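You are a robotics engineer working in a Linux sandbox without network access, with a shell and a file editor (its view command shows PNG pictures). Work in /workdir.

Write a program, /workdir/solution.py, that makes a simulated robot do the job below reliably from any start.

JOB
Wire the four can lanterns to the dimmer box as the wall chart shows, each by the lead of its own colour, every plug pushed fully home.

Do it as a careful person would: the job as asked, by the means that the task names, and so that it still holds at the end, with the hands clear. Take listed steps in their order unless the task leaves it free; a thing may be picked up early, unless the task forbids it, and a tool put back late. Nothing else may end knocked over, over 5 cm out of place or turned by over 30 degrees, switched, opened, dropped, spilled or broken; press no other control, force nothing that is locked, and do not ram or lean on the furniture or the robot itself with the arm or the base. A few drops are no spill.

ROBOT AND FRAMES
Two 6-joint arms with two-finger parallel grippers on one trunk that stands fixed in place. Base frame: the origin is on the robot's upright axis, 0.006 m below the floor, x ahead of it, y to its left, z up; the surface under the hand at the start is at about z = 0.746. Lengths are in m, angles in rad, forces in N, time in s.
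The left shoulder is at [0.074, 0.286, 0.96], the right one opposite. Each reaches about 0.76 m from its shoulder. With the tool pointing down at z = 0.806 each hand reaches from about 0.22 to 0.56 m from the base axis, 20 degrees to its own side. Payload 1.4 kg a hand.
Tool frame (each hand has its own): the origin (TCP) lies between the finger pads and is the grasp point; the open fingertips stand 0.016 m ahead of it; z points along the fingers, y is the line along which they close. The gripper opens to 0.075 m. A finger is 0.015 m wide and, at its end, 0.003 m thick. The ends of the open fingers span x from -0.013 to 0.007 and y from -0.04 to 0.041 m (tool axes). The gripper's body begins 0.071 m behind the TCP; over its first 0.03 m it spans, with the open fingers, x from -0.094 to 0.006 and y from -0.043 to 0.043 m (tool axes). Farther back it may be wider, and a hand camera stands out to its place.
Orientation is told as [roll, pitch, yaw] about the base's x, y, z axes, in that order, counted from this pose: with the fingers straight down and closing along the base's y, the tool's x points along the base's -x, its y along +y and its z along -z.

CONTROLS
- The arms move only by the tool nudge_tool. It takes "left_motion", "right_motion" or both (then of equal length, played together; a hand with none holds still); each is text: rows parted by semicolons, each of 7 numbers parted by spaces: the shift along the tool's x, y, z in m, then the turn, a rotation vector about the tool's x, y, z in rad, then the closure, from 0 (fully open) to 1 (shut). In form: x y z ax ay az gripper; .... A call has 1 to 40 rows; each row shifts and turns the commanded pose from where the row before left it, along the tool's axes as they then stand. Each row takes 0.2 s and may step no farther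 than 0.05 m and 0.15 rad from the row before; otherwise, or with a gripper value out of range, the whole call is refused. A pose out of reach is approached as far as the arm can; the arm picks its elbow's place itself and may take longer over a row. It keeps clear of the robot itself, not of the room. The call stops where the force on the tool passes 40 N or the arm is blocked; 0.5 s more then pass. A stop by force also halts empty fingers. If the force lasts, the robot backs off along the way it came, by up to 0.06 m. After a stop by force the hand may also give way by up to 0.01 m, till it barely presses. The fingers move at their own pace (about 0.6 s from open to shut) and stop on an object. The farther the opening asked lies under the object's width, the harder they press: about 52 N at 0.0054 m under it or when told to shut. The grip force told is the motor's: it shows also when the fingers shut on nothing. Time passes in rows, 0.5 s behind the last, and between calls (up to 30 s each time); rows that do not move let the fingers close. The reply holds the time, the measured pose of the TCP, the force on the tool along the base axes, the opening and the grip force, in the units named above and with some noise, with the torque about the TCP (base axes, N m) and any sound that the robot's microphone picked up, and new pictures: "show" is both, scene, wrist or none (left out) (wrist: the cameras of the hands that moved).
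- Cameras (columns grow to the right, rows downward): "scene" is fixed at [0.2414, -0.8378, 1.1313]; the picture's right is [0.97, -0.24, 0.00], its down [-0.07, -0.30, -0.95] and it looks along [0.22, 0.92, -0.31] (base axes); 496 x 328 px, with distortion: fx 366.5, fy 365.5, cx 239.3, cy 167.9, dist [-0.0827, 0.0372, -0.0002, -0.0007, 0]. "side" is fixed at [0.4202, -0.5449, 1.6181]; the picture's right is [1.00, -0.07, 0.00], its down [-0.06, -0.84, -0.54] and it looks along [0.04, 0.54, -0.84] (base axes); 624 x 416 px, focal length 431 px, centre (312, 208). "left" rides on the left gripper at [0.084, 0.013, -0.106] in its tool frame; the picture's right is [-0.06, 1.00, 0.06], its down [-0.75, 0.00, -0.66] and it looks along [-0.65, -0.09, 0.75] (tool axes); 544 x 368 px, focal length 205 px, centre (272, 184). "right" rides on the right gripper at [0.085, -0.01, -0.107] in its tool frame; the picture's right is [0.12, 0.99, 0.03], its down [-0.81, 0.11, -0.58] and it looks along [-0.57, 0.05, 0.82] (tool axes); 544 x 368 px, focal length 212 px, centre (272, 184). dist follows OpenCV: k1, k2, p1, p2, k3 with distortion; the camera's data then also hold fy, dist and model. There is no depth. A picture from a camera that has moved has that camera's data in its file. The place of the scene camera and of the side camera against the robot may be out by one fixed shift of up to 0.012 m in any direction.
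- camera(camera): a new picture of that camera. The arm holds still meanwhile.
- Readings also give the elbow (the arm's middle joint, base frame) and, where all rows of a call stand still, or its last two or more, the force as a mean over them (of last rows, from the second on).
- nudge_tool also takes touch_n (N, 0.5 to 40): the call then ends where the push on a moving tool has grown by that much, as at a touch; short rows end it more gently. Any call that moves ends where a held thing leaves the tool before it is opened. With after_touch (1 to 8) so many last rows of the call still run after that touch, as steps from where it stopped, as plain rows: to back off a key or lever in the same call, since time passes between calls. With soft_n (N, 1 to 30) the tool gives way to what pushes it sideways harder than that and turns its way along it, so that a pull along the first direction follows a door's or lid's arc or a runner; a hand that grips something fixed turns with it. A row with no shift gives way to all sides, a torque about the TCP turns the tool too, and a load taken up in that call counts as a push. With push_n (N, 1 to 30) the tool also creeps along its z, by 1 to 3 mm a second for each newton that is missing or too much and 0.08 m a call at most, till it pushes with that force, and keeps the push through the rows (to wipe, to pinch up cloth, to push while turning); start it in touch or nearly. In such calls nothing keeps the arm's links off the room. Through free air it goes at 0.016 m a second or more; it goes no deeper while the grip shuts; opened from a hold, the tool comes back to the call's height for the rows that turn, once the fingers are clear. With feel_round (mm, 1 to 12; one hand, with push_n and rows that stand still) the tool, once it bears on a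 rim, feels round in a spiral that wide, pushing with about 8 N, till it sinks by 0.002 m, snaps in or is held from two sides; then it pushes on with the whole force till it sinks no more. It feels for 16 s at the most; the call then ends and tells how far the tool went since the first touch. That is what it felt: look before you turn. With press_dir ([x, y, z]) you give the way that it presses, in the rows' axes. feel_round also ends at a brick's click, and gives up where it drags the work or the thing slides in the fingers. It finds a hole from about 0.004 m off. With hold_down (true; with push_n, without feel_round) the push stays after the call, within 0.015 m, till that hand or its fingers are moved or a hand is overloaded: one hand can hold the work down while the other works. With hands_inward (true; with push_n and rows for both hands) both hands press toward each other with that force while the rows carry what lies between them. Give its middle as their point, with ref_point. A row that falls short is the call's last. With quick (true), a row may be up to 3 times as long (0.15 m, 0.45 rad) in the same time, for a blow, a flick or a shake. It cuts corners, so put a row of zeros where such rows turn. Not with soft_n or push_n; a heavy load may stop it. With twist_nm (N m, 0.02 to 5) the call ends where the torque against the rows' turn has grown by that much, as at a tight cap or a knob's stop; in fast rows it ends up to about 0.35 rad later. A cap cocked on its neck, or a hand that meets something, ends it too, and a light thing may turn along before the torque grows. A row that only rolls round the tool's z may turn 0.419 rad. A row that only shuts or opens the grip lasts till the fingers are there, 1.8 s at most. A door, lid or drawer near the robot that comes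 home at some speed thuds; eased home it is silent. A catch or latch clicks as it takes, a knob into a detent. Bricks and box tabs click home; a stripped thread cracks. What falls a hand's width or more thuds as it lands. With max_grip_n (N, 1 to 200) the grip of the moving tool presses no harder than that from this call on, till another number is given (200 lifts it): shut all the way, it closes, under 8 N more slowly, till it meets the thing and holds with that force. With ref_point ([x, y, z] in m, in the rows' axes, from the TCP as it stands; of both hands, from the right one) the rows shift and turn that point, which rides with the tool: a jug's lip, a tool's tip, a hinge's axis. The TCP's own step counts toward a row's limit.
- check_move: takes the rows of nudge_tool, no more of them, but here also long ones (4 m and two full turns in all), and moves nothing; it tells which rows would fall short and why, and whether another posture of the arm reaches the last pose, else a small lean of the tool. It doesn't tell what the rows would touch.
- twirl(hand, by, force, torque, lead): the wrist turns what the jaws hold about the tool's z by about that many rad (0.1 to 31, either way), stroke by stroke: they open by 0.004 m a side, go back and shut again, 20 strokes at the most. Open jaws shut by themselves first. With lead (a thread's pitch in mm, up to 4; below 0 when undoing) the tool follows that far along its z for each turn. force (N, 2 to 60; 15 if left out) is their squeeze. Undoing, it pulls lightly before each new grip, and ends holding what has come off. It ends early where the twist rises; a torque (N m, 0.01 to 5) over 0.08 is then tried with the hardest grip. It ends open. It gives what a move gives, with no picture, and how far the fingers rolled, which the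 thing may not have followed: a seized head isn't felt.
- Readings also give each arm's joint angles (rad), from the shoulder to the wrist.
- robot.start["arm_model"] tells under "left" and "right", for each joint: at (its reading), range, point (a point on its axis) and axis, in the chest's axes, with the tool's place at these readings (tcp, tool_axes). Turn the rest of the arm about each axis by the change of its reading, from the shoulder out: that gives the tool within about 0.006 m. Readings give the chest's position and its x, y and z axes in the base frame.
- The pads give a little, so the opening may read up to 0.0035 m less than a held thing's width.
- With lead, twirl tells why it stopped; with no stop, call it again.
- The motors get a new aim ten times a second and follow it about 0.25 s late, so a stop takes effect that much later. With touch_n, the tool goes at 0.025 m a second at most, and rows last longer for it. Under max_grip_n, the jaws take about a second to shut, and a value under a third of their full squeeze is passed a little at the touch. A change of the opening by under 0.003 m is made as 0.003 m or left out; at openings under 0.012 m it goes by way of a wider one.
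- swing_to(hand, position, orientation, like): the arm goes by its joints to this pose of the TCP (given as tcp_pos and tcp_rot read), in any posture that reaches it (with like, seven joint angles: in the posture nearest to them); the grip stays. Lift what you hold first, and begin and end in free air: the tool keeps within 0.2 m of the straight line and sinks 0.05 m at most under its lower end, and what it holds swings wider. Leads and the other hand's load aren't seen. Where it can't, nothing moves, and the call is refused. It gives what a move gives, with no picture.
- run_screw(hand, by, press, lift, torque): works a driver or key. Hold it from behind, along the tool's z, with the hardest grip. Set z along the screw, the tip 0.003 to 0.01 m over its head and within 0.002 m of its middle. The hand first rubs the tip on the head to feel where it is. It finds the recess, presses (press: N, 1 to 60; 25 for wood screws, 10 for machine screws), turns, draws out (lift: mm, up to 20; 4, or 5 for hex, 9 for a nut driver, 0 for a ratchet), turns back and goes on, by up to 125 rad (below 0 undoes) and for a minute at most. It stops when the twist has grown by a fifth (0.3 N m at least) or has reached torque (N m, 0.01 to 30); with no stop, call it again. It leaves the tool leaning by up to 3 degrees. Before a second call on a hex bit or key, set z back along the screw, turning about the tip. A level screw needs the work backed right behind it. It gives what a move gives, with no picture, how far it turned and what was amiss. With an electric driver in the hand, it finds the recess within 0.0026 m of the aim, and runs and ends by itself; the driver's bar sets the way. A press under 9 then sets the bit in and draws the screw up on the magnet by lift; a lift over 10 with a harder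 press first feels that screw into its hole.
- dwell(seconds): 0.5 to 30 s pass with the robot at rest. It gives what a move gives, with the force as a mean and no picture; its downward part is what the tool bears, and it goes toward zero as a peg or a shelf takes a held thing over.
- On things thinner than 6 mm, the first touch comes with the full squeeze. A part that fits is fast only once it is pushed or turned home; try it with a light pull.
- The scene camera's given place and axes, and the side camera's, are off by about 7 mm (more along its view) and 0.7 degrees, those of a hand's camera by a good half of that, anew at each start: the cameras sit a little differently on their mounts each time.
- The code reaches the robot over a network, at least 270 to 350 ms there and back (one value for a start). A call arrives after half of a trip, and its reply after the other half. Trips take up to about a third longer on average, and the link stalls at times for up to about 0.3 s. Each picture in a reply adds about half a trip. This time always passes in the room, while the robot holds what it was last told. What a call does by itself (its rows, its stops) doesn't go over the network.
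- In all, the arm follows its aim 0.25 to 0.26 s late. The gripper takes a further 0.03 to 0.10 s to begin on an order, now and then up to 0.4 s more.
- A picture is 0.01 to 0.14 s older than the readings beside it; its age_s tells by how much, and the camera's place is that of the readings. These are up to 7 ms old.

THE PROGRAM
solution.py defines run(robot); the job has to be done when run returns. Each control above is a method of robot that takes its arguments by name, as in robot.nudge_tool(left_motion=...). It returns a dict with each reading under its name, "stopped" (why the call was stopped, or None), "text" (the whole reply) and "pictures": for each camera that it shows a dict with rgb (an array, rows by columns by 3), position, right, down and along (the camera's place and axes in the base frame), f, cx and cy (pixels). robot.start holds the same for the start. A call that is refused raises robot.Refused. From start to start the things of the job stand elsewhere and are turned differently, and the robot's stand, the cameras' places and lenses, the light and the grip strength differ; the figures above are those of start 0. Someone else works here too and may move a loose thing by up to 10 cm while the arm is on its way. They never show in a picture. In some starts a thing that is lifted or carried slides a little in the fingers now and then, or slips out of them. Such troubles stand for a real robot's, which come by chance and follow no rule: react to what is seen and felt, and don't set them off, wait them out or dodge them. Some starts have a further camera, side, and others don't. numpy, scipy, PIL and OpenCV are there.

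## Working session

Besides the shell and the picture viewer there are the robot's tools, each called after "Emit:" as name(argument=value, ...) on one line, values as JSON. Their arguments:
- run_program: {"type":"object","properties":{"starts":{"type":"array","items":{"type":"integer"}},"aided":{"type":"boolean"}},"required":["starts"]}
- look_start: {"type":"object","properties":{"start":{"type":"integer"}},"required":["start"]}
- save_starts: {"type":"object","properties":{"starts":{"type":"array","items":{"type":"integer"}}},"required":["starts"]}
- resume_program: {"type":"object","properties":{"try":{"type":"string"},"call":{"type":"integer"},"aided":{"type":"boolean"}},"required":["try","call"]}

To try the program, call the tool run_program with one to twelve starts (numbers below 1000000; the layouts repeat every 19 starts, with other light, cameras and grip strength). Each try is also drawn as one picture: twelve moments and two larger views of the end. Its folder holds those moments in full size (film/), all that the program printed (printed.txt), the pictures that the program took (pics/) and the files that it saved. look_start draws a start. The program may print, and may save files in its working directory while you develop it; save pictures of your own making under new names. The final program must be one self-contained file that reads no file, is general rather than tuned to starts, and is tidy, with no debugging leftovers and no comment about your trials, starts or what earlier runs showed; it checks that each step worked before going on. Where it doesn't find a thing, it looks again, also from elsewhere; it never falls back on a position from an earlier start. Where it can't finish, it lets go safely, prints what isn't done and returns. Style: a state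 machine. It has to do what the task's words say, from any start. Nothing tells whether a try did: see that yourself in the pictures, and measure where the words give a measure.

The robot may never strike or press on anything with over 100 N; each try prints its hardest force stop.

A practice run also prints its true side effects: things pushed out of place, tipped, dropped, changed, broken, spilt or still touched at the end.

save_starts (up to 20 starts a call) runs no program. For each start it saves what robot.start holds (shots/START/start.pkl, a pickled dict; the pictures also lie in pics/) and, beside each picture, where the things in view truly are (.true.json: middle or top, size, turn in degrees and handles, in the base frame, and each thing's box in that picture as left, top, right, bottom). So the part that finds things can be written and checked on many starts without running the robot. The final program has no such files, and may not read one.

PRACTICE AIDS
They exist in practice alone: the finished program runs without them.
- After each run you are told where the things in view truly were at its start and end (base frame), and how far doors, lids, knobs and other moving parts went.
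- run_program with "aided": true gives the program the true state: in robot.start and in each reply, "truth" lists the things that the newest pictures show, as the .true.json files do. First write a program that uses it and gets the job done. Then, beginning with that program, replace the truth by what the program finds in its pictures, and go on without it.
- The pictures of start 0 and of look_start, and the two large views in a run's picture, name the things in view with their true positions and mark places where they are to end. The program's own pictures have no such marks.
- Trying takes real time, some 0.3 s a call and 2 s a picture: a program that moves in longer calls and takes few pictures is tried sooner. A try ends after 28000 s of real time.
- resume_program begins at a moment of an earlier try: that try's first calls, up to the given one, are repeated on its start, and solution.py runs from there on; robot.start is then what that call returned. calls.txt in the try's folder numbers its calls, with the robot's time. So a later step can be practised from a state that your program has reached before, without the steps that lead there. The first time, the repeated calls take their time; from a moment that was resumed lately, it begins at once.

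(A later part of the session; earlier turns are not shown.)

View /workdir/view/a.png

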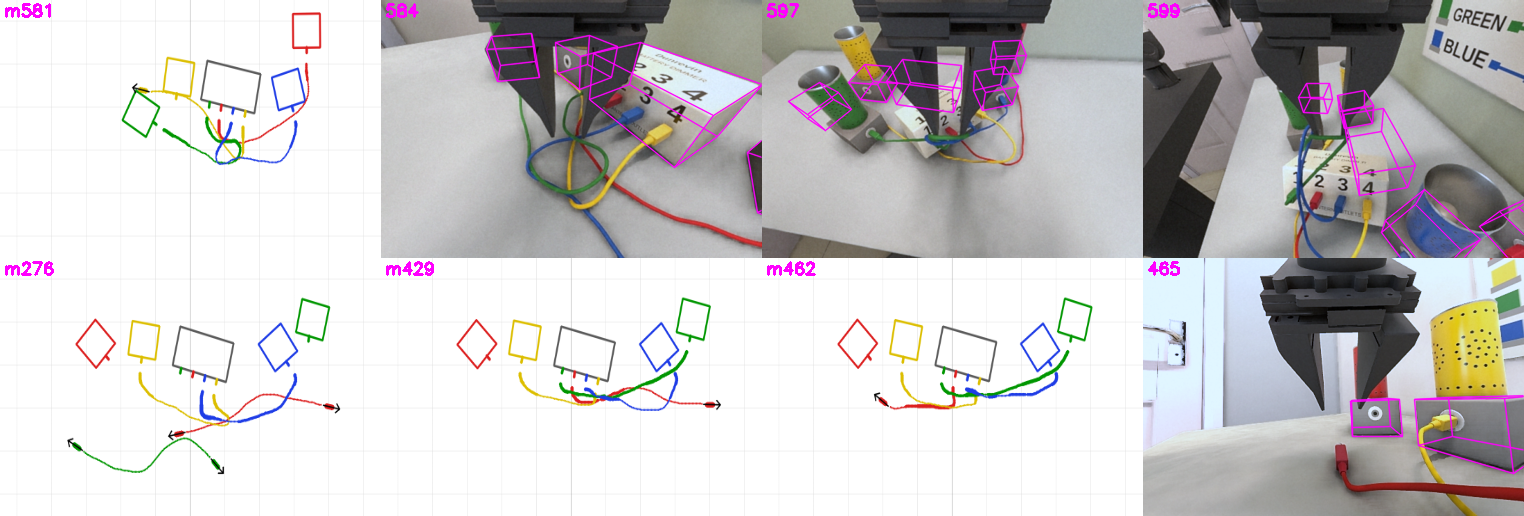

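```bash
cd /workdir && wc -l src/*.py && cat src/p0_head.py src/p5_arm.py
```

```text
    28 src/p0_head.py
   157 src/p1_geometry.py
   251 src/p2_vision.py
   255 src/p3_things.py
   483 src/p4_scene.py
   131 src/p5_arm.py
   413 src/p6_planner.py
   447 src/p7_machine.py
  2165 total
"""Wires the four can lanterns to the dimmer box as the wall chart shows.

The hand cameras survey the table, which also calibrates the arms, and read the chart. A state machine
then takes one plug after the other by its sides, lines it up with its socket by sight and works it in
with a twisting push until it snaps home. A lantern is set aside only where the hand needs the room.

Poses are 4 x 4 matrices in the base frame. Lengths are in m, angles in rad, forces in N.
"""
import copy
import itertools
from collections import Counter
from dataclasses import dataclass, replace
from enum import Enum, auto
from typing import NamedTuple

import cv2
import numpy as np
from scipy import ndimage, sparse
from scipy.spatial.transform import Rotation

COLOURS = ("red", "yellow", "green", "blue")
HANDS = ("left", "right")
X, Y, Z = np.eye(3)
CORNERS = np.array(list(itertools.product((-1, 1), repeat=3)))


class Setback(Exception):
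    """A step did not work. The state machine frees the hands, looks again and plans anew."""
# ---------------------------------------------------------------- the arms

STIFFNESS = np.array([80, 80, 80, 13, 10, 10.0])  # N m a rad
SAG = np.array([0, 2, 3.6, 1.8, 0, 0]) / 1000  # by how much each joint sinks under its aim
FRICTION = np.array([5.5, 1, 1, 9, 11.3, 10.5]) / 1000  # by how much each joint trails its aim
REACH_FRICTION = np.array([0, 58, 50, 83, 0, 0]) / 1000  # and how much more for each m that it holds the hand out
LEVERS = np.array([0.5, 0.4, 0.4, 0.25, 0.25, 0.25])  # about how far the hand moves for a rad of each joint
WIDEST = 0.075


def between(start, goal, stride):
    """Evenly spaced joint angles from after the start up to the goal."""
    return np.linspace(start, goal, 2 + int(length((goal - start) * LEVERS) / stride))[1:]


def yielding(hand, q, force, point=(0, 0, 0)):
    """By how much the aim must lie beyond the joints for a point in the tool's axes to press with a force."""
    slopes = jacobian(hand, q, apply(forward(hand, q), point))[..., :3]
    return np.einsum("...jk,...k->...j", slopes, force) / STIFFNESS


class Arm:
    """Drives one arm by its true joint angles, allowing for its soft joints and their friction."""

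    def __init__(self, robot, hand, scene):
        self.robot, self.hand, self.scene = robot, hand, scene
        self.closure, self.squeeze, self.weight, self.snapped = 0.0, 200, 0.0, False
        self.take(robot.start)
        self.command = self.readings

    def take(self, reply):
        pose = shift(reply[f"{self.hand}_tcp_pos"])
        pose[:3, :3] = Rotation.from_euler("xyz", reply[f"{self.hand}_tcp_rot"]).as_matrix()
        self.readings = inverse(self.hand, pose @ FINGERS_DOWN)
        if np.isnan(self.readings).any():
            self.readings = np.delete(reply[f"{self.hand}_joint angles"], 2)
        self.opening = reply[f"{self.hand}_width"]
        self.force = np.array(reply[f"{self.hand}_wrist_force"])
        self.snapped |= "snap" in str(reply.get("heard"))

    @property
    def q(self):
        return self.readings + self.scene.offsets[self.hand]

    @property
    def aim(self):
        return self.command + self.scene.offsets[self.hand]

    @property
    def tool(self):
        return forward(self.hand, self.q)

    def reset_aim(self):
        """Gives the arm an absolute aim, so that the rows after it start from a known pose."""
        pose = forward(self.hand, self.readings)
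        angles = Rotation.from_matrix((pose @ FINGERS_DOWN)[:3, :3]).as_euler("xyz")
        try:
            reply = self.robot.swing_to(hand=self.hand, position=place_of(pose).tolist(), orientation=angles.tolist())
        except self.robot.Refused:
            return
        self.command = self.readings
        self.take(reply)

    def drive(self, aims):
        """Leads the aim through these joint angles, a row for each, and lets the arm come to rest."""
        path = [self.command]
        for command in np.clip(aims - self.scene.offsets[self.hand], JOINT_LOW + 0.004, JOINT_HIGH - 0.004):
            step = np.linalg.inv(forward(self.hand, path[-1])) @ forward(self.hand, command)
            rows = 1 + int(max(length(place_of(step)) / 0.046, length(rotation_of(step)) / 0.14))
            path.extend(np.linspace(path[-1], command, rows + 1)[1:])
        poses = forward(self.hand, np.array(path + path[-1:]))
        rows = [" ".join(f"{value:.6f}" for value in (*place_of(step), *rotation_of(step), self.closure))
                for step in np.linalg.inv(poses[:-1]) @ poses[1:]]
        self.command = path[-1]
        for first in range(0, len(rows), 40):
            motion = {f"{self.hand}_motion": ";".join(rows[first:first + 40])}
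            reply = self.robot.nudge_tool(**motion, show="none", max_grip_n=self.squeeze)
            self.take(reply)
            if reply["stopped"] or "out of reach" in reply["text"]:
                self.command = self.readings
                raise Setback(f"the {self.hand} arm stopped: {reply['stopped'] or 'it could not go that far'}")

    def ease_into(self, aims):
        self.drive([*between(self.aim, aims[0], 0.012), *aims[1:]])

    def load(self, q):
        """By how much the aim must lie beyond the joints to hold up the arm and what it carries."""
        return yielding(self.hand, q, self.weight * Z) - SAG

    def friction(self, q):
        tool, pivots, _ = chain(self.hand, q)
        reach = length((apply(tool, (-0.044, 0, -0.12)) - pivots)[:, :2])
        return FRICTION + REACH_FRICTION * reach + 0.15 * abs(yielding(self.hand, q, self.weight * Z))

    def bear(self, weight):
        """Takes up this weight where the hand is, and lets off any other push."""
        self.weight = weight
        self.ease_into([self.q + self.load(self.q)])

    def follow(self, waypoints, stride, lag=None):
        """Moves through the waypoints, slowing at the end. It gives up where the hand is held back by over the lag."""
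        path = np.vstack([self.q] + [between(a, b, stride) for a, b in itertools.pairwise([self.q, *waypoints])])
        if length((path[-1] - path[-2]) * LEVERS) > 0.008:
            path = np.vstack([path[:-1], path[-1] + np.outer((0.3, 0), path[-2] - path[-1])])
        aims, ways = [], ((self.aim - self.q - self.load(self.q)) / self.friction(self.q)).clip(-1, 1)
        for before, q in itertools.pairwise(path):
            ways = np.where(abs(q - before) > 0.002 / len(path), np.sign(q - before), ways)
            aims.append(q + self.load(q) + ways * self.friction(q))
        for rows in np.array_split(np.arange(len(aims)), 1 + len(aims) // 5 if lag else 1):
            self.drive(np.array(aims)[rows])
            if lag and length(place_of(self.tool - forward(self.hand, path[rows[-1] + 1]))) > lag:
                raise Setback(f"something holds the {self.hand} hand back")

    def solve(self, pose):
        q = inverse(self.hand, pose)
        if slack_of(q - self.scene.offsets[self.hand]).min() < -0.08:
            raise Setback(f"the {self.hand} arm does not reach that far")
        return q

    def move(self, *poses, stride=0.015):
        self.follow(self.solve(np.array(poses)), stride)

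    def press(self, poses, point, forces):
        """Goes through the poses, a row for each, while a point in the tool's axes presses with these forces."""
        q = self.solve(poses)
        ways = (np.diff(q, axis=0, prepend=q[:1]) * len(q) / 0.02).clip(-1, 1)
        self.ease_into(q - SAG + yielding(self.hand, q, forces, point) + 0.75 * ways * self.friction(q[0]))

    def set_fingers(self, opening, squeeze=200):
        self.closure, self.squeeze = 1 - opening / WIDEST, squeeze
        self.drive([self.aim])
```

```bash
cd /workdir && cat src/p7_machine.py
```

```text
# ---------------------------------------------------------------- the state machine

# Where the right hand looks from (place, heading, lean); the left hand mirrors them.
REST = ((0.3, -0.43, 0.98), 0.35, 0.15)
OVERVIEWS = (((0.25, -0.21, 0.96), 0, -0.12), ((0.47, -0.24, 0.98), 1.2, 0.2), REST)
MORE_VIEWS = (((0.45, -0.36, 1.04), 0, 0.3), ((0.45, -0.14, 1.04), 0.1, 0.35), ((0.35, -0.13, 0.9), 0.1, 0.6))
SURVEY_VIEWS = (*MORE_VIEWS[:2], ((0.42, -0.16, 1.0), 0, 0.85), MORE_VIEWS[2], ((0.27, -0.17, 0.97), 0, 0), REST,
                ((0.33, -0.45, 0.92), 0.5, 0.45))
CHART_VIEWS = (((0.44, -0.1, 1.09), 0.05, 1.05), ((0.42, -0.25, 1.07), 0.1, 0.85), ((0.47, -0.05, 1.13), 0.2, 1.25))

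# The push on a plug, onward and downward. The downward part keeps the socket's holder from sliding away;
# it grows late, since much of it cocks the plug between the fingers.
PUSHES = np.array([(3, 2), (4.5, 3.5), (6, 7), (8, 7.5), (10, 8.5), (12, 9.5), (14, 12), (16, 16), (18, 19)])
ASIDE = 0.003  # how much farther to one side the pin feels for a hole that it has missed
LAG = 0.015  # how far a lead may hold the hand back before it counts as snagged
SHORT, LOOSE = 0.0045, 0.012  # from what gap on a plug is not home even if it has snapped in, and not in at all
MOST_ERRANDS, MOST_SETBACKS = 45, 25


class State(Enum):
    SURVEY = auto()
    READ_CHART = auto()
    LOOK = auto()
    CHOOSE = auto()
    SHOVE_BOX = auto()
    LIFT_LANTERN = auto()
    PICK = auto()
    REGRIP = auto()
    LINE_UP = auto()
    FIND_HOLE = auto()
    PUSH_HOME = auto()
    BACK_OFF = auto()
    LAY = auto()
    LOWER = auto()
    LET_GO = auto()
    RECOVER = auto()
    FINISH = auto()


class Wiring:
    """The job. Each state is the method of its name, which checks its step and gives the next state."""

    def __init__(self, robot):
        self.robot, self.scene = robot, Scene(table=0.741)
        self.planner = Planner(self.scene)
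        self.arms = {hand: Arm(robot, hand, self.scene) for hand in HANDS}
        self.errand = self.mouth = self.failed = None
        self.gripped = None  # the pose of what is held, in the tool's axes, as it was taken
        self.slides = []  # how far the pictures since have shown it to be from there
        self.snags = Counter()
        self.setbacks = self.errands = self.fruitless = self.misses = self.aside = 0

    def run(self):
        state = State.SURVEY
        while state:
            try:
                state = getattr(self, state.name.lower())()
            except (Setback, self.robot.Refused) as setback:
                print(f"{state.name}: {setback}")
                self.failed, self.setbacks = state, self.setbacks + 1
                state = State.RECOVER if self.setbacks < MOST_SETBACKS + 5 else State.FINISH

    # -- moving and looking

    @property
    def arm(self):
        return self.arms[self.errand.hand]

    def view(self, arm):
        other = next(one for one in self.arms.values() if one is not arm)
        hulls = arm_hulls(other.hand, other.q, other.opening, self.scene.mounts[other.hand])
        picture = self.robot.camera(camera=arm.hand)["pictures"][arm.hand]
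        return self.scene.set_camera(View(picture, arm.hand, arm.readings, arm.opening, hulls))

    def glance(self, loose=None, marks=0):
        """A view from the working hand. What is near must stand as before, the loose thing show so many marks."""
        scene, view = self.scene, self.view(self.arm)
        scene.track([view], [], (0.025, 0.015), play=0.01)
        sightings = scene.track([view], [loose])
        for thing in scene.standing:
            if thing.missing(sightings, 12, 0.4) and length(thing.place - view.eye) < 0.3:
                raise Setback(f"the {thing} has been moved")
        if marks and len(loose.agreed(s for s in sightings if s.noise == MARK_NOISE)) < 2 * marks:
            raise Setback(f"the {loose} does not show its socket")
        return view

    def felt(self, view, pose):
        """A pose seen in the newest view, as the arm's own readings would have it."""
        return self.arm.tool @ np.linalg.inv(view.tool) @ pose

    def travel(self, arm, pose):
        """Brings an empty hand to a pose by a free way."""
        arm.follow(self.planner.route(arm.hand, arm.q, arm.solve(pose), arm.opening, self.scene.obstacles()), 0.04)

    def viewpoint(self, hand, spot):
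        (x, y, z), heading, lean = spot
        return tool_pose((x, -SIDE[hand] * y, z), -SIDE[hand] * heading, lean)

    def in_turn(self):
        """The arms, the one that is more in the other's way first."""
        return sorted(self.arms.values(), key=lambda arm: SIDE[arm.hand] * place_of(arm.tool)[1])

    def tour(self, spots):
        """Each hand in turn takes a picture from each spot and goes back to rest."""
        views = []
        for arm in self.in_turn():
            for spot in spots:
                self.travel(arm, self.viewpoint(arm.hand, spot))
                views.append(self.view(arm))
            self.rest(arm)
        return views

    def rest(self, arm):
        pose = self.viewpoint(arm.hand, REST)
        if length(place_of(pose - arm.tool)) > 0.03:
            self.travel(arm, pose)

    # -- holding

    @property
    def held(self):
        """The pose of what is held, in the tool's axes."""
        rise, pitch = np.median(self.slides[-3:] or [(0, 0)], 0)
        return self.gripped @ shift(rise * Z) @ turn("y", pitch)

    @property
    def holding(self):
        least, most = self.errand.thing.WIDTHS
        return least < self.arm.opening < most

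    def check_hold(self, view=None):
        thing = self.errand.thing
        if not self.holding:
            raise Setback(f"the {thing} is not in the hand")
        if view:
            slide = self.scene.held_plug(view, thing.colour, self.gripped)
            if slide is None:
                raise Setback(f"the {thing} is not held well")
            self.slides.append(slide)

    def close_in(self, pose):
        """Opens the hand, brings it to this pose near the errand's thing, and tells where that is."""
        scene, thing = self.scene, self.errand.thing
        self.arm.set_fingers(self.errand.opening)
        self.travel(self.arm, pose)
        view = self.glance(thing)
        if isinstance(thing, Plug):
            if not scene.follow_plug(view, thing):
                raise Setback(f"the {thing} is not where it was")
            if thing.sense(view, scene.hidden(view, thing)) < Plug.REVERSED:
                raise Setback(f"the {thing} lies the other way round")
        return self.felt(view, thing.pose)

    def grasp(self, pose, sink):
        """Brings the fingers down astride a plug or a lead, again if they land off it, and shuts them."""
        arm, errand = self.arm, self.errand
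        target = shift(-sink * Z) @ pose @ errand.grip
        for _ in range(4):
            arm.move(shift(0.021 * Z) @ target, target, stride=0.01)
            off = errand.grip @ np.linalg.inv(arm.tool) @ pose
            if (abs(place_of(off) - 0.0007 * X) < (0.004, errand.opening / 2 - 0.005, 0.0065)).all():
                break
            target = shift(0.7 * pose[:3, :2] @ place_of(off)[:2]) @ target
        else:
            raise Setback(f"the fingers do not get astride the {errand.thing}")
        self.shut(np.linalg.inv(errand.grip) @ shift(place_of(off) * X) @ turn("y", rotation_of(off)[1]))

    def shut(self, gripped):
        self.gripped, self.slides, self.scene.close_ups = gripped, [], []
        self.arm.set_fingers(0, self.errand.thing.SQUEEZE)
        self.check_hold()

    def carry(self, pose):
        """Brings what is held to a pose by a free way. A lead that has snagged before gets a harder tug."""
        scene, arm, thing = self.scene, self.arm, self.errand.thing
        floor, tether, lag = 0, None, None
        if not isinstance(thing, Lantern):
            floor, tether, lag = 0.025, scene.lead_from(thing)[-1], LAG * min(1 + self.snags[thing.colour], 4)
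        route = self.planner.route(arm.hand, arm.q, arm.solve(pose), arm.opening, scene.obstacles(thing),
                                   apply(self.held, thing.footprint()), floor, tether)
        self.snags[thing.colour] += 1
        arm.follow(route, 0.025, lag)
        self.snags[thing.colour] -= 1
        self.check_hold()

    # -- plugging

    @property
    def tip(self):
        return apply(self.held, Plug.TIP * self.scene.scale * X)

    def reached(self):
        """Where the held plug's tip is, in the axes of the socket's mouth."""
        return apply(np.linalg.inv(self.mouth) @ self.arm.tool, self.tip)

    def in_hole(self, within):
        _, aside, above = self.reached()
        return self.arm.snapped or above < 0.012 and np.hypot(aside, min(0, above)) < within

    def plug_at(self, ahead, above=0.0, twist=0.0):
        """The tool's pose that brings the held plug's tip so far ahead of and above the socket's mouth."""
        plug = plug_before(self.mouth, self.scene.scale, ahead, above, self.errand.roll + twist)
        return plug @ np.linalg.inv(self.held)

    def twist(self, before, after):
        """Rolls the plug to and fro where it is, while the push on it goes from one value to another."""
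        ahead, *off = self.reached()
        poses = shift(self.mouth[:3, 1:3] @ off) @ self.plug_at(ahead, 0, TWIST * np.sin(np.arange(19) * np.pi / 3))
        pushes = before + np.outer(np.arange(1, 20).clip(0, 4) / 4, after - before)
        self.arm.press(poses, self.tip, pushes @ [self.mouth[:3, 0], -Z])

    # -- the states

    def survey(self):
        scene = self.scene
        firsts = {hand: View(self.robot.start["pictures"][hand], hand, arm.readings, arm.opening, [])
                  for hand, arm in self.arms.items() if hand not in scene.mounts}
        scene.mounts.update({hand: first.mount for hand, first in firsts.items()})
        for arm in self.in_turn() if firsts else ():
            arm.reset_aim()
            self.rest(arm)
            scene.mounts[arm.hand] = true_mount([firsts[arm.hand], self.view(arm)])
            arm.set_fingers(0)
        if not scene.survey(self.tour(SURVEY_VIEWS)):
            raise Setback("the lanterns and the box were not all found")
        return State.LOOK if scene.chart else State.READ_CHART

    def read_chart(self):
        votes = np.zeros((4, 4))
        for spot in CHART_VIEWS:
            votes += sum(chart_votes(view, self.scene.table) for view in self.tour([spot]))
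            (second, _), (first, order) = sorted((votes[range(4), order].sum(), order)
                                                 for order in itertools.permutations(range(4)))[-2:]
            if first > second + 0.3:
                self.scene.chart = {colour: place + 1 for colour, place in zip(COLOURS, order)}
                print("The chart shows these outlets:", self.scene.chart)
                return State.LOOK
        raise Setback("the chart could not be read")

    def look(self):
        scene, views = self.scene, []
        for spots in (OVERVIEWS, MORE_VIEWS):
            views += self.tour(spots)
            settled, gaps = scene.update(views), scene.gaps(views)
            scene.seated = [socket for socket, gap in gaps.items() if gap < LOOSE]
            scene.shallow = {socket: gaps[socket] for socket in scene.seated
                             if gaps[socket] > (SHORT if socket in scene.snapped else 0)}
            scene.spot_plugs(views)
            doubt = self.failed or self.fruitless or scene.shallow or len(scene.seated) < len(gaps)
            if settled and not doubt and len(scene.plugs) == len(scene.pending):
                break
        scene.trace_leads(views)
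        for arm in self.arms.values():
            arm.reset_aim()
        self.failed = None
        return State.CHOOSE

    def choose(self):
        scene = self.scene
        if not (scene.pending or scene.shallow) or self.errands >= MOST_ERRANDS or self.setbacks >= MOST_SETBACKS:
            return State.FINISH
        self.errand = self.planner.next_errand()
        if not self.errand:
            self.fruitless += 1
            return State.LOOK if self.fruitless < 3 else State.FINISH
        self.errands += 1
        self.fruitless = self.misses = self.aside = 0
        if self.errand.thing in scene.standing:
            return State.SHOVE_BOX if self.errand.thing is scene.box else State.LIFT_LANTERN
        return State.REGRIP if self.errand.socket in scene.seated else State.PICK

    def shove_box(self):
        """Pushes high on the box's front, so that its front feet rise over the leads as it slides back."""
        arm, box, grip = self.arm, self.errand.thing, self.errand.grip
        self.planner.failures[box.colour] += 1
        far, pose = length(place_of(self.errand.goal) - box.place), self.close_in(box.pose @ BOX_APPROACH @ grip)
        arm.move(pose @ shift((-0.012, 0, -0.01)) @ grip, pose @ grip)
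        touch = place_of(arm.tool)
        for push in range(4, 16):
            arm.press(pose[None] @ grip, FINGERTIPS, push * (pose[:3, 0] + 0.3 * Z))
            if (place_of(arm.tool) - touch) @ pose[:3, 0] > 0.005:
                break
        path = pose @ shift(np.linspace(0 * X, (far - 0.02) * X, 16)) @ grip
        arm.press(path, FINGERTIPS, push * (pose[:3, 0] - 0.3 * Z))
        ahead, _, rise = place_of(np.linalg.inv(pose) @ arm.tool @ np.linalg.inv(grip))
        arm.move(*pose @ shift([(ahead - back, 0, rise - 0.022) for back in (0.028, 0.05)]) @ grip, stride=0.005)
        return State.LOOK

    def lift_lantern(self):
        arm, lantern, grip = self.arm, self.errand.thing, self.errand.grip
        self.planner.failures[lantern.colour] += 0.5
        pose = self.close_in(lantern.pose @ grip @ CAN_APPROACH)
        arm.move(pose @ grip @ shift(-0.05 * Z), pose @ grip)
        self.shut(np.linalg.inv(grip))
        self.gripped = np.linalg.inv(arm.tool) @ pose
        arm.bear(Lantern.WEIGHT)
        arm.move(shift(LIFT * Z) @ pose @ np.linalg.inv(self.held), stride=0.01)
        self.check_hold()
        return State.LAY

    def pick(self):
        arm, errand, thing = self.arm, self.errand, self.errand.thing
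        attempt = thing.whereabouts, arm.hand
        self.planner.failures[attempt] += 0.5
        pose = self.close_in(shift(HOVER * Z) @ thing.pose @ errand.skew @ errand.grip)
        self.grasp(level(place_of(pose), heading_of(pose)) @ errand.skew, sink=0.004)
        arm.move(shift(HOVER * Z) @ arm.tool, stride=0.02)
        self.check_hold(self.view(arm) if errand.socket else None)
        if not errand.socket:
            return State.LAY
        cost, roll = self.planner.entry(errand.socket, arm.hand, np.linalg.inv(self.held), thing)
        self.planner.failures[errand.socket, arm.hand] += np.isinf(cost)
        if np.isfinite(cost):
            errand.roll = roll
        elif length(rotation_of(self.held @ errand.grip)) > 0.15:
            raise Setback(f"the {thing} sits too awry in the hand")
        self.planner.failures[attempt] -= 0.5
        return State.LINE_UP

    def regrip(self):
        scene, errand, socket = self.scene, self.errand, self.errand.socket
        self.planner.failures[socket, errand.hand] += 0.5
        pose = self.close_in(shift(HOVER * Z) @ errand.thing.pose @ errand.grip @ shift(-0.02 * Z))
        self.mouth = pose @ np.linalg.inv(errand.thing.pose) @ scene.socket_pose(socket)
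        self.grasp(level(place_of(pose), heading_of(self.mouth)) @ turn("x", errand.roll), sink=0)
        return State.PUSH_HOME

    def line_up(self):
        scene, arm, socket = self.scene, self.arm, self.errand.socket
        self.planner.failures[socket, arm.hand] += 0.15
        self.mouth, off = scene.socket_pose(socket), np.zeros(3)
        marks = 2 if socket.on_box else self.planner.failures[socket, arm.hand] < 0.2
        for stop in APPROACH:
            first = stop is APPROACH[0]
            (self.carry if first else arm.move)(self.plug_at(*stop))
            view = self.glance(scene.holder(socket), marks) if first else self.glance()
            self.check_hold(view)
            off = scene.socket_seen(view, socket, off)
            self.mouth = self.felt(view, shift(off) @ scene.socket_pose(socket)) @ shift(self.aside * Y)
        return State.FIND_HOLE

    def find_hole(self):
        """Draws the pin down the socket's face, swaying it lightly, so that it catches in the hole."""
        sway = np.append(np.resize([2.3, 2.3, -2.3, -2.3], 23), 0)
        self.arm.snapped = False
        self.scene.snapped.discard(self.errand.socket)
        self.arm.move(self.plug_at(0.002, 0.007))
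        self.arm.press(self.plug_at(0, np.linspace(0.007, -0.011, len(sway))), self.tip,
                       PUSHES[0, 0] * self.mouth[:3, 0] + np.outer(sway, self.mouth[:3, 1]))
        if self.in_hole(0.006):
            self.twist(*PUSHES[:2])
        return State.PUSH_HOME if self.in_hole(0.006) else State.BACK_OFF

    def push_home(self):
        """Pushes ever harder till the plug snaps in and once more after that, or till its holder slides."""
        scene, arm, socket = self.scene, self.arm, self.errand.socket
        scene.rolls[socket] = self.errand.roll + np.pi / 4 * (arm.opening > Plug.ON_EDGE)
        start = self.reached()[0]
        for before, after in itertools.pairwise(PUSHES[1:]):
            snapped = arm.snapped
            self.twist(before, after)
            if not (self.in_hole(0.013) or socket in scene.seated):
                del scene.rolls[socket]
                return State.BACK_OFF
            if snapped or self.reached()[0] > start + 0.014:
                break
        return State.LET_GO

    def back_off(self):
        arm = self.arm
        arm.bear(0)
        ahead, *off = self.reached()
        poses = self.plug_at(ahead - np.arange(1, 7) * 0.004, 0, np.resize([TWIST, -TWIST, 0], 6))
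        arm.move(*shift(self.mouth[:3, 1:3] @ off) @ poses)
        self.misses, self.aside = self.misses + 1, -ASIDE * np.sign(self.aside or off[0])
        if self.misses == 3:
            raise Setback(f"the {self.errand.thing} does not find its socket")
        return State.LINE_UP

    def lay(self):
        thing = self.errand.thing
        pose = self.errand.goal @ np.linalg.inv(self.held)
        self.carry(shift((LIFT if isinstance(thing, Lantern) else HOVER) * Z) @ pose)
        self.arm.move(shift(-0.005 * Z) @ pose, stride=0.01)
        return State.LET_GO

    def lower(self):
        """Brings what is held straight down as far as there is room."""
        scene, arm, thing = self.scene, self.arm, self.errand.thing
        drop = place_of(arm.tool @ self.held)[2] - scene.table - thing.rest + 0.004
        q = inverse(arm.hand, raised(np.linspace(0, -drop, 30), arm.tool)[:, 0])
        room = self.planner.room(arm.hand, q, arm.opening, scene.obstacles(thing), apply(self.held, thing.footprint()))
        arm.follow(q[np.minimum.accumulate(room) >= min(room[0], 0)], 0.015)
        return State.LET_GO

    def let_go(self):
        scene, arm, thing = self.scene, self.arm, self.errand.thing
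        holding = self.holding
        if arm.snapped:
            scene.snapped.add(self.errand.socket)
        arm.snapped = False
        arm.bear(0)
        pose, self.gripped = arm.tool @ self.held, None
        if holding:
            thing.pose = level((*place_of(pose)[:2], scene.table + thing.rest), heading_of(pose))
        scene.plugs = [plug for plug in scene.plugs if plug is not thing]
        if isinstance(thing, Lantern):
            arm.set_fingers(WIDEST)
            arm.move(arm.tool @ CAN_APPROACH)
        else:
            arm.set_fingers(RELEASE)
            arm.move(shift(0.02 * Z) @ arm.tool @ shift(-0.015 * Z))
        return State.LOOK

    def recover(self):
        """Frees the hand: a plug is left in its socket, all else is laid where it can be taken again."""
        scene, errand = self.scene, self.errand
        for arm in (arm for arm in self.arms.values() if not arm.weight):
            arm.reset_aim()
        if self.gripped is None:
            return State.FINISH if self.setbacks >= MOST_SETBACKS else State.LOOK if scene.chart else State.SURVEY
        empty = self.arm.opening < Piece.WIDTHS[0]
        if empty or errand.socket in scene.seated or self.failed in (State.PUSH_HOME, State.LOWER, State.LET_GO):
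            return State.LET_GO
        if self.failed in (State.PICK, State.LAY) or not self.holding or not errand.socket:
            return State.LOWER
        scene.leads[errand.thing.colour] = scene.drape(errand.thing, self.arm.tool @ self.held)
        source, errand.thing.pose = errand.thing.pose, self.arm.tool @ self.held
        berth = self.planner.carrying([errand], *self.planner.berths(errand.thing))
        self.errand = berth or replace(errand, goal=source, socket=None)
        return State.LAY

    def finish(self):
        for arm in self.in_turn():
            try:
                arm.set_fingers(max(RELEASE, min(arm.opening + 0.015, WIDEST)))
                self.rest(arm)
            except (Setback, self.robot.Refused) as setback:
                print(f"The {arm.hand} hand is not clear: {setback}")
        for socket in (*self.scene.pending, *self.scene.shallow):
            print(f"Not done: the {socket.colour} lead is not home in the {'box' if socket.on_box else 'lantern'}.")
        if not (self.scene.pending or self.scene.shallow):
            print("All four lanterns are wired.")


def run(robot):
    Wiring(robot).run()
```

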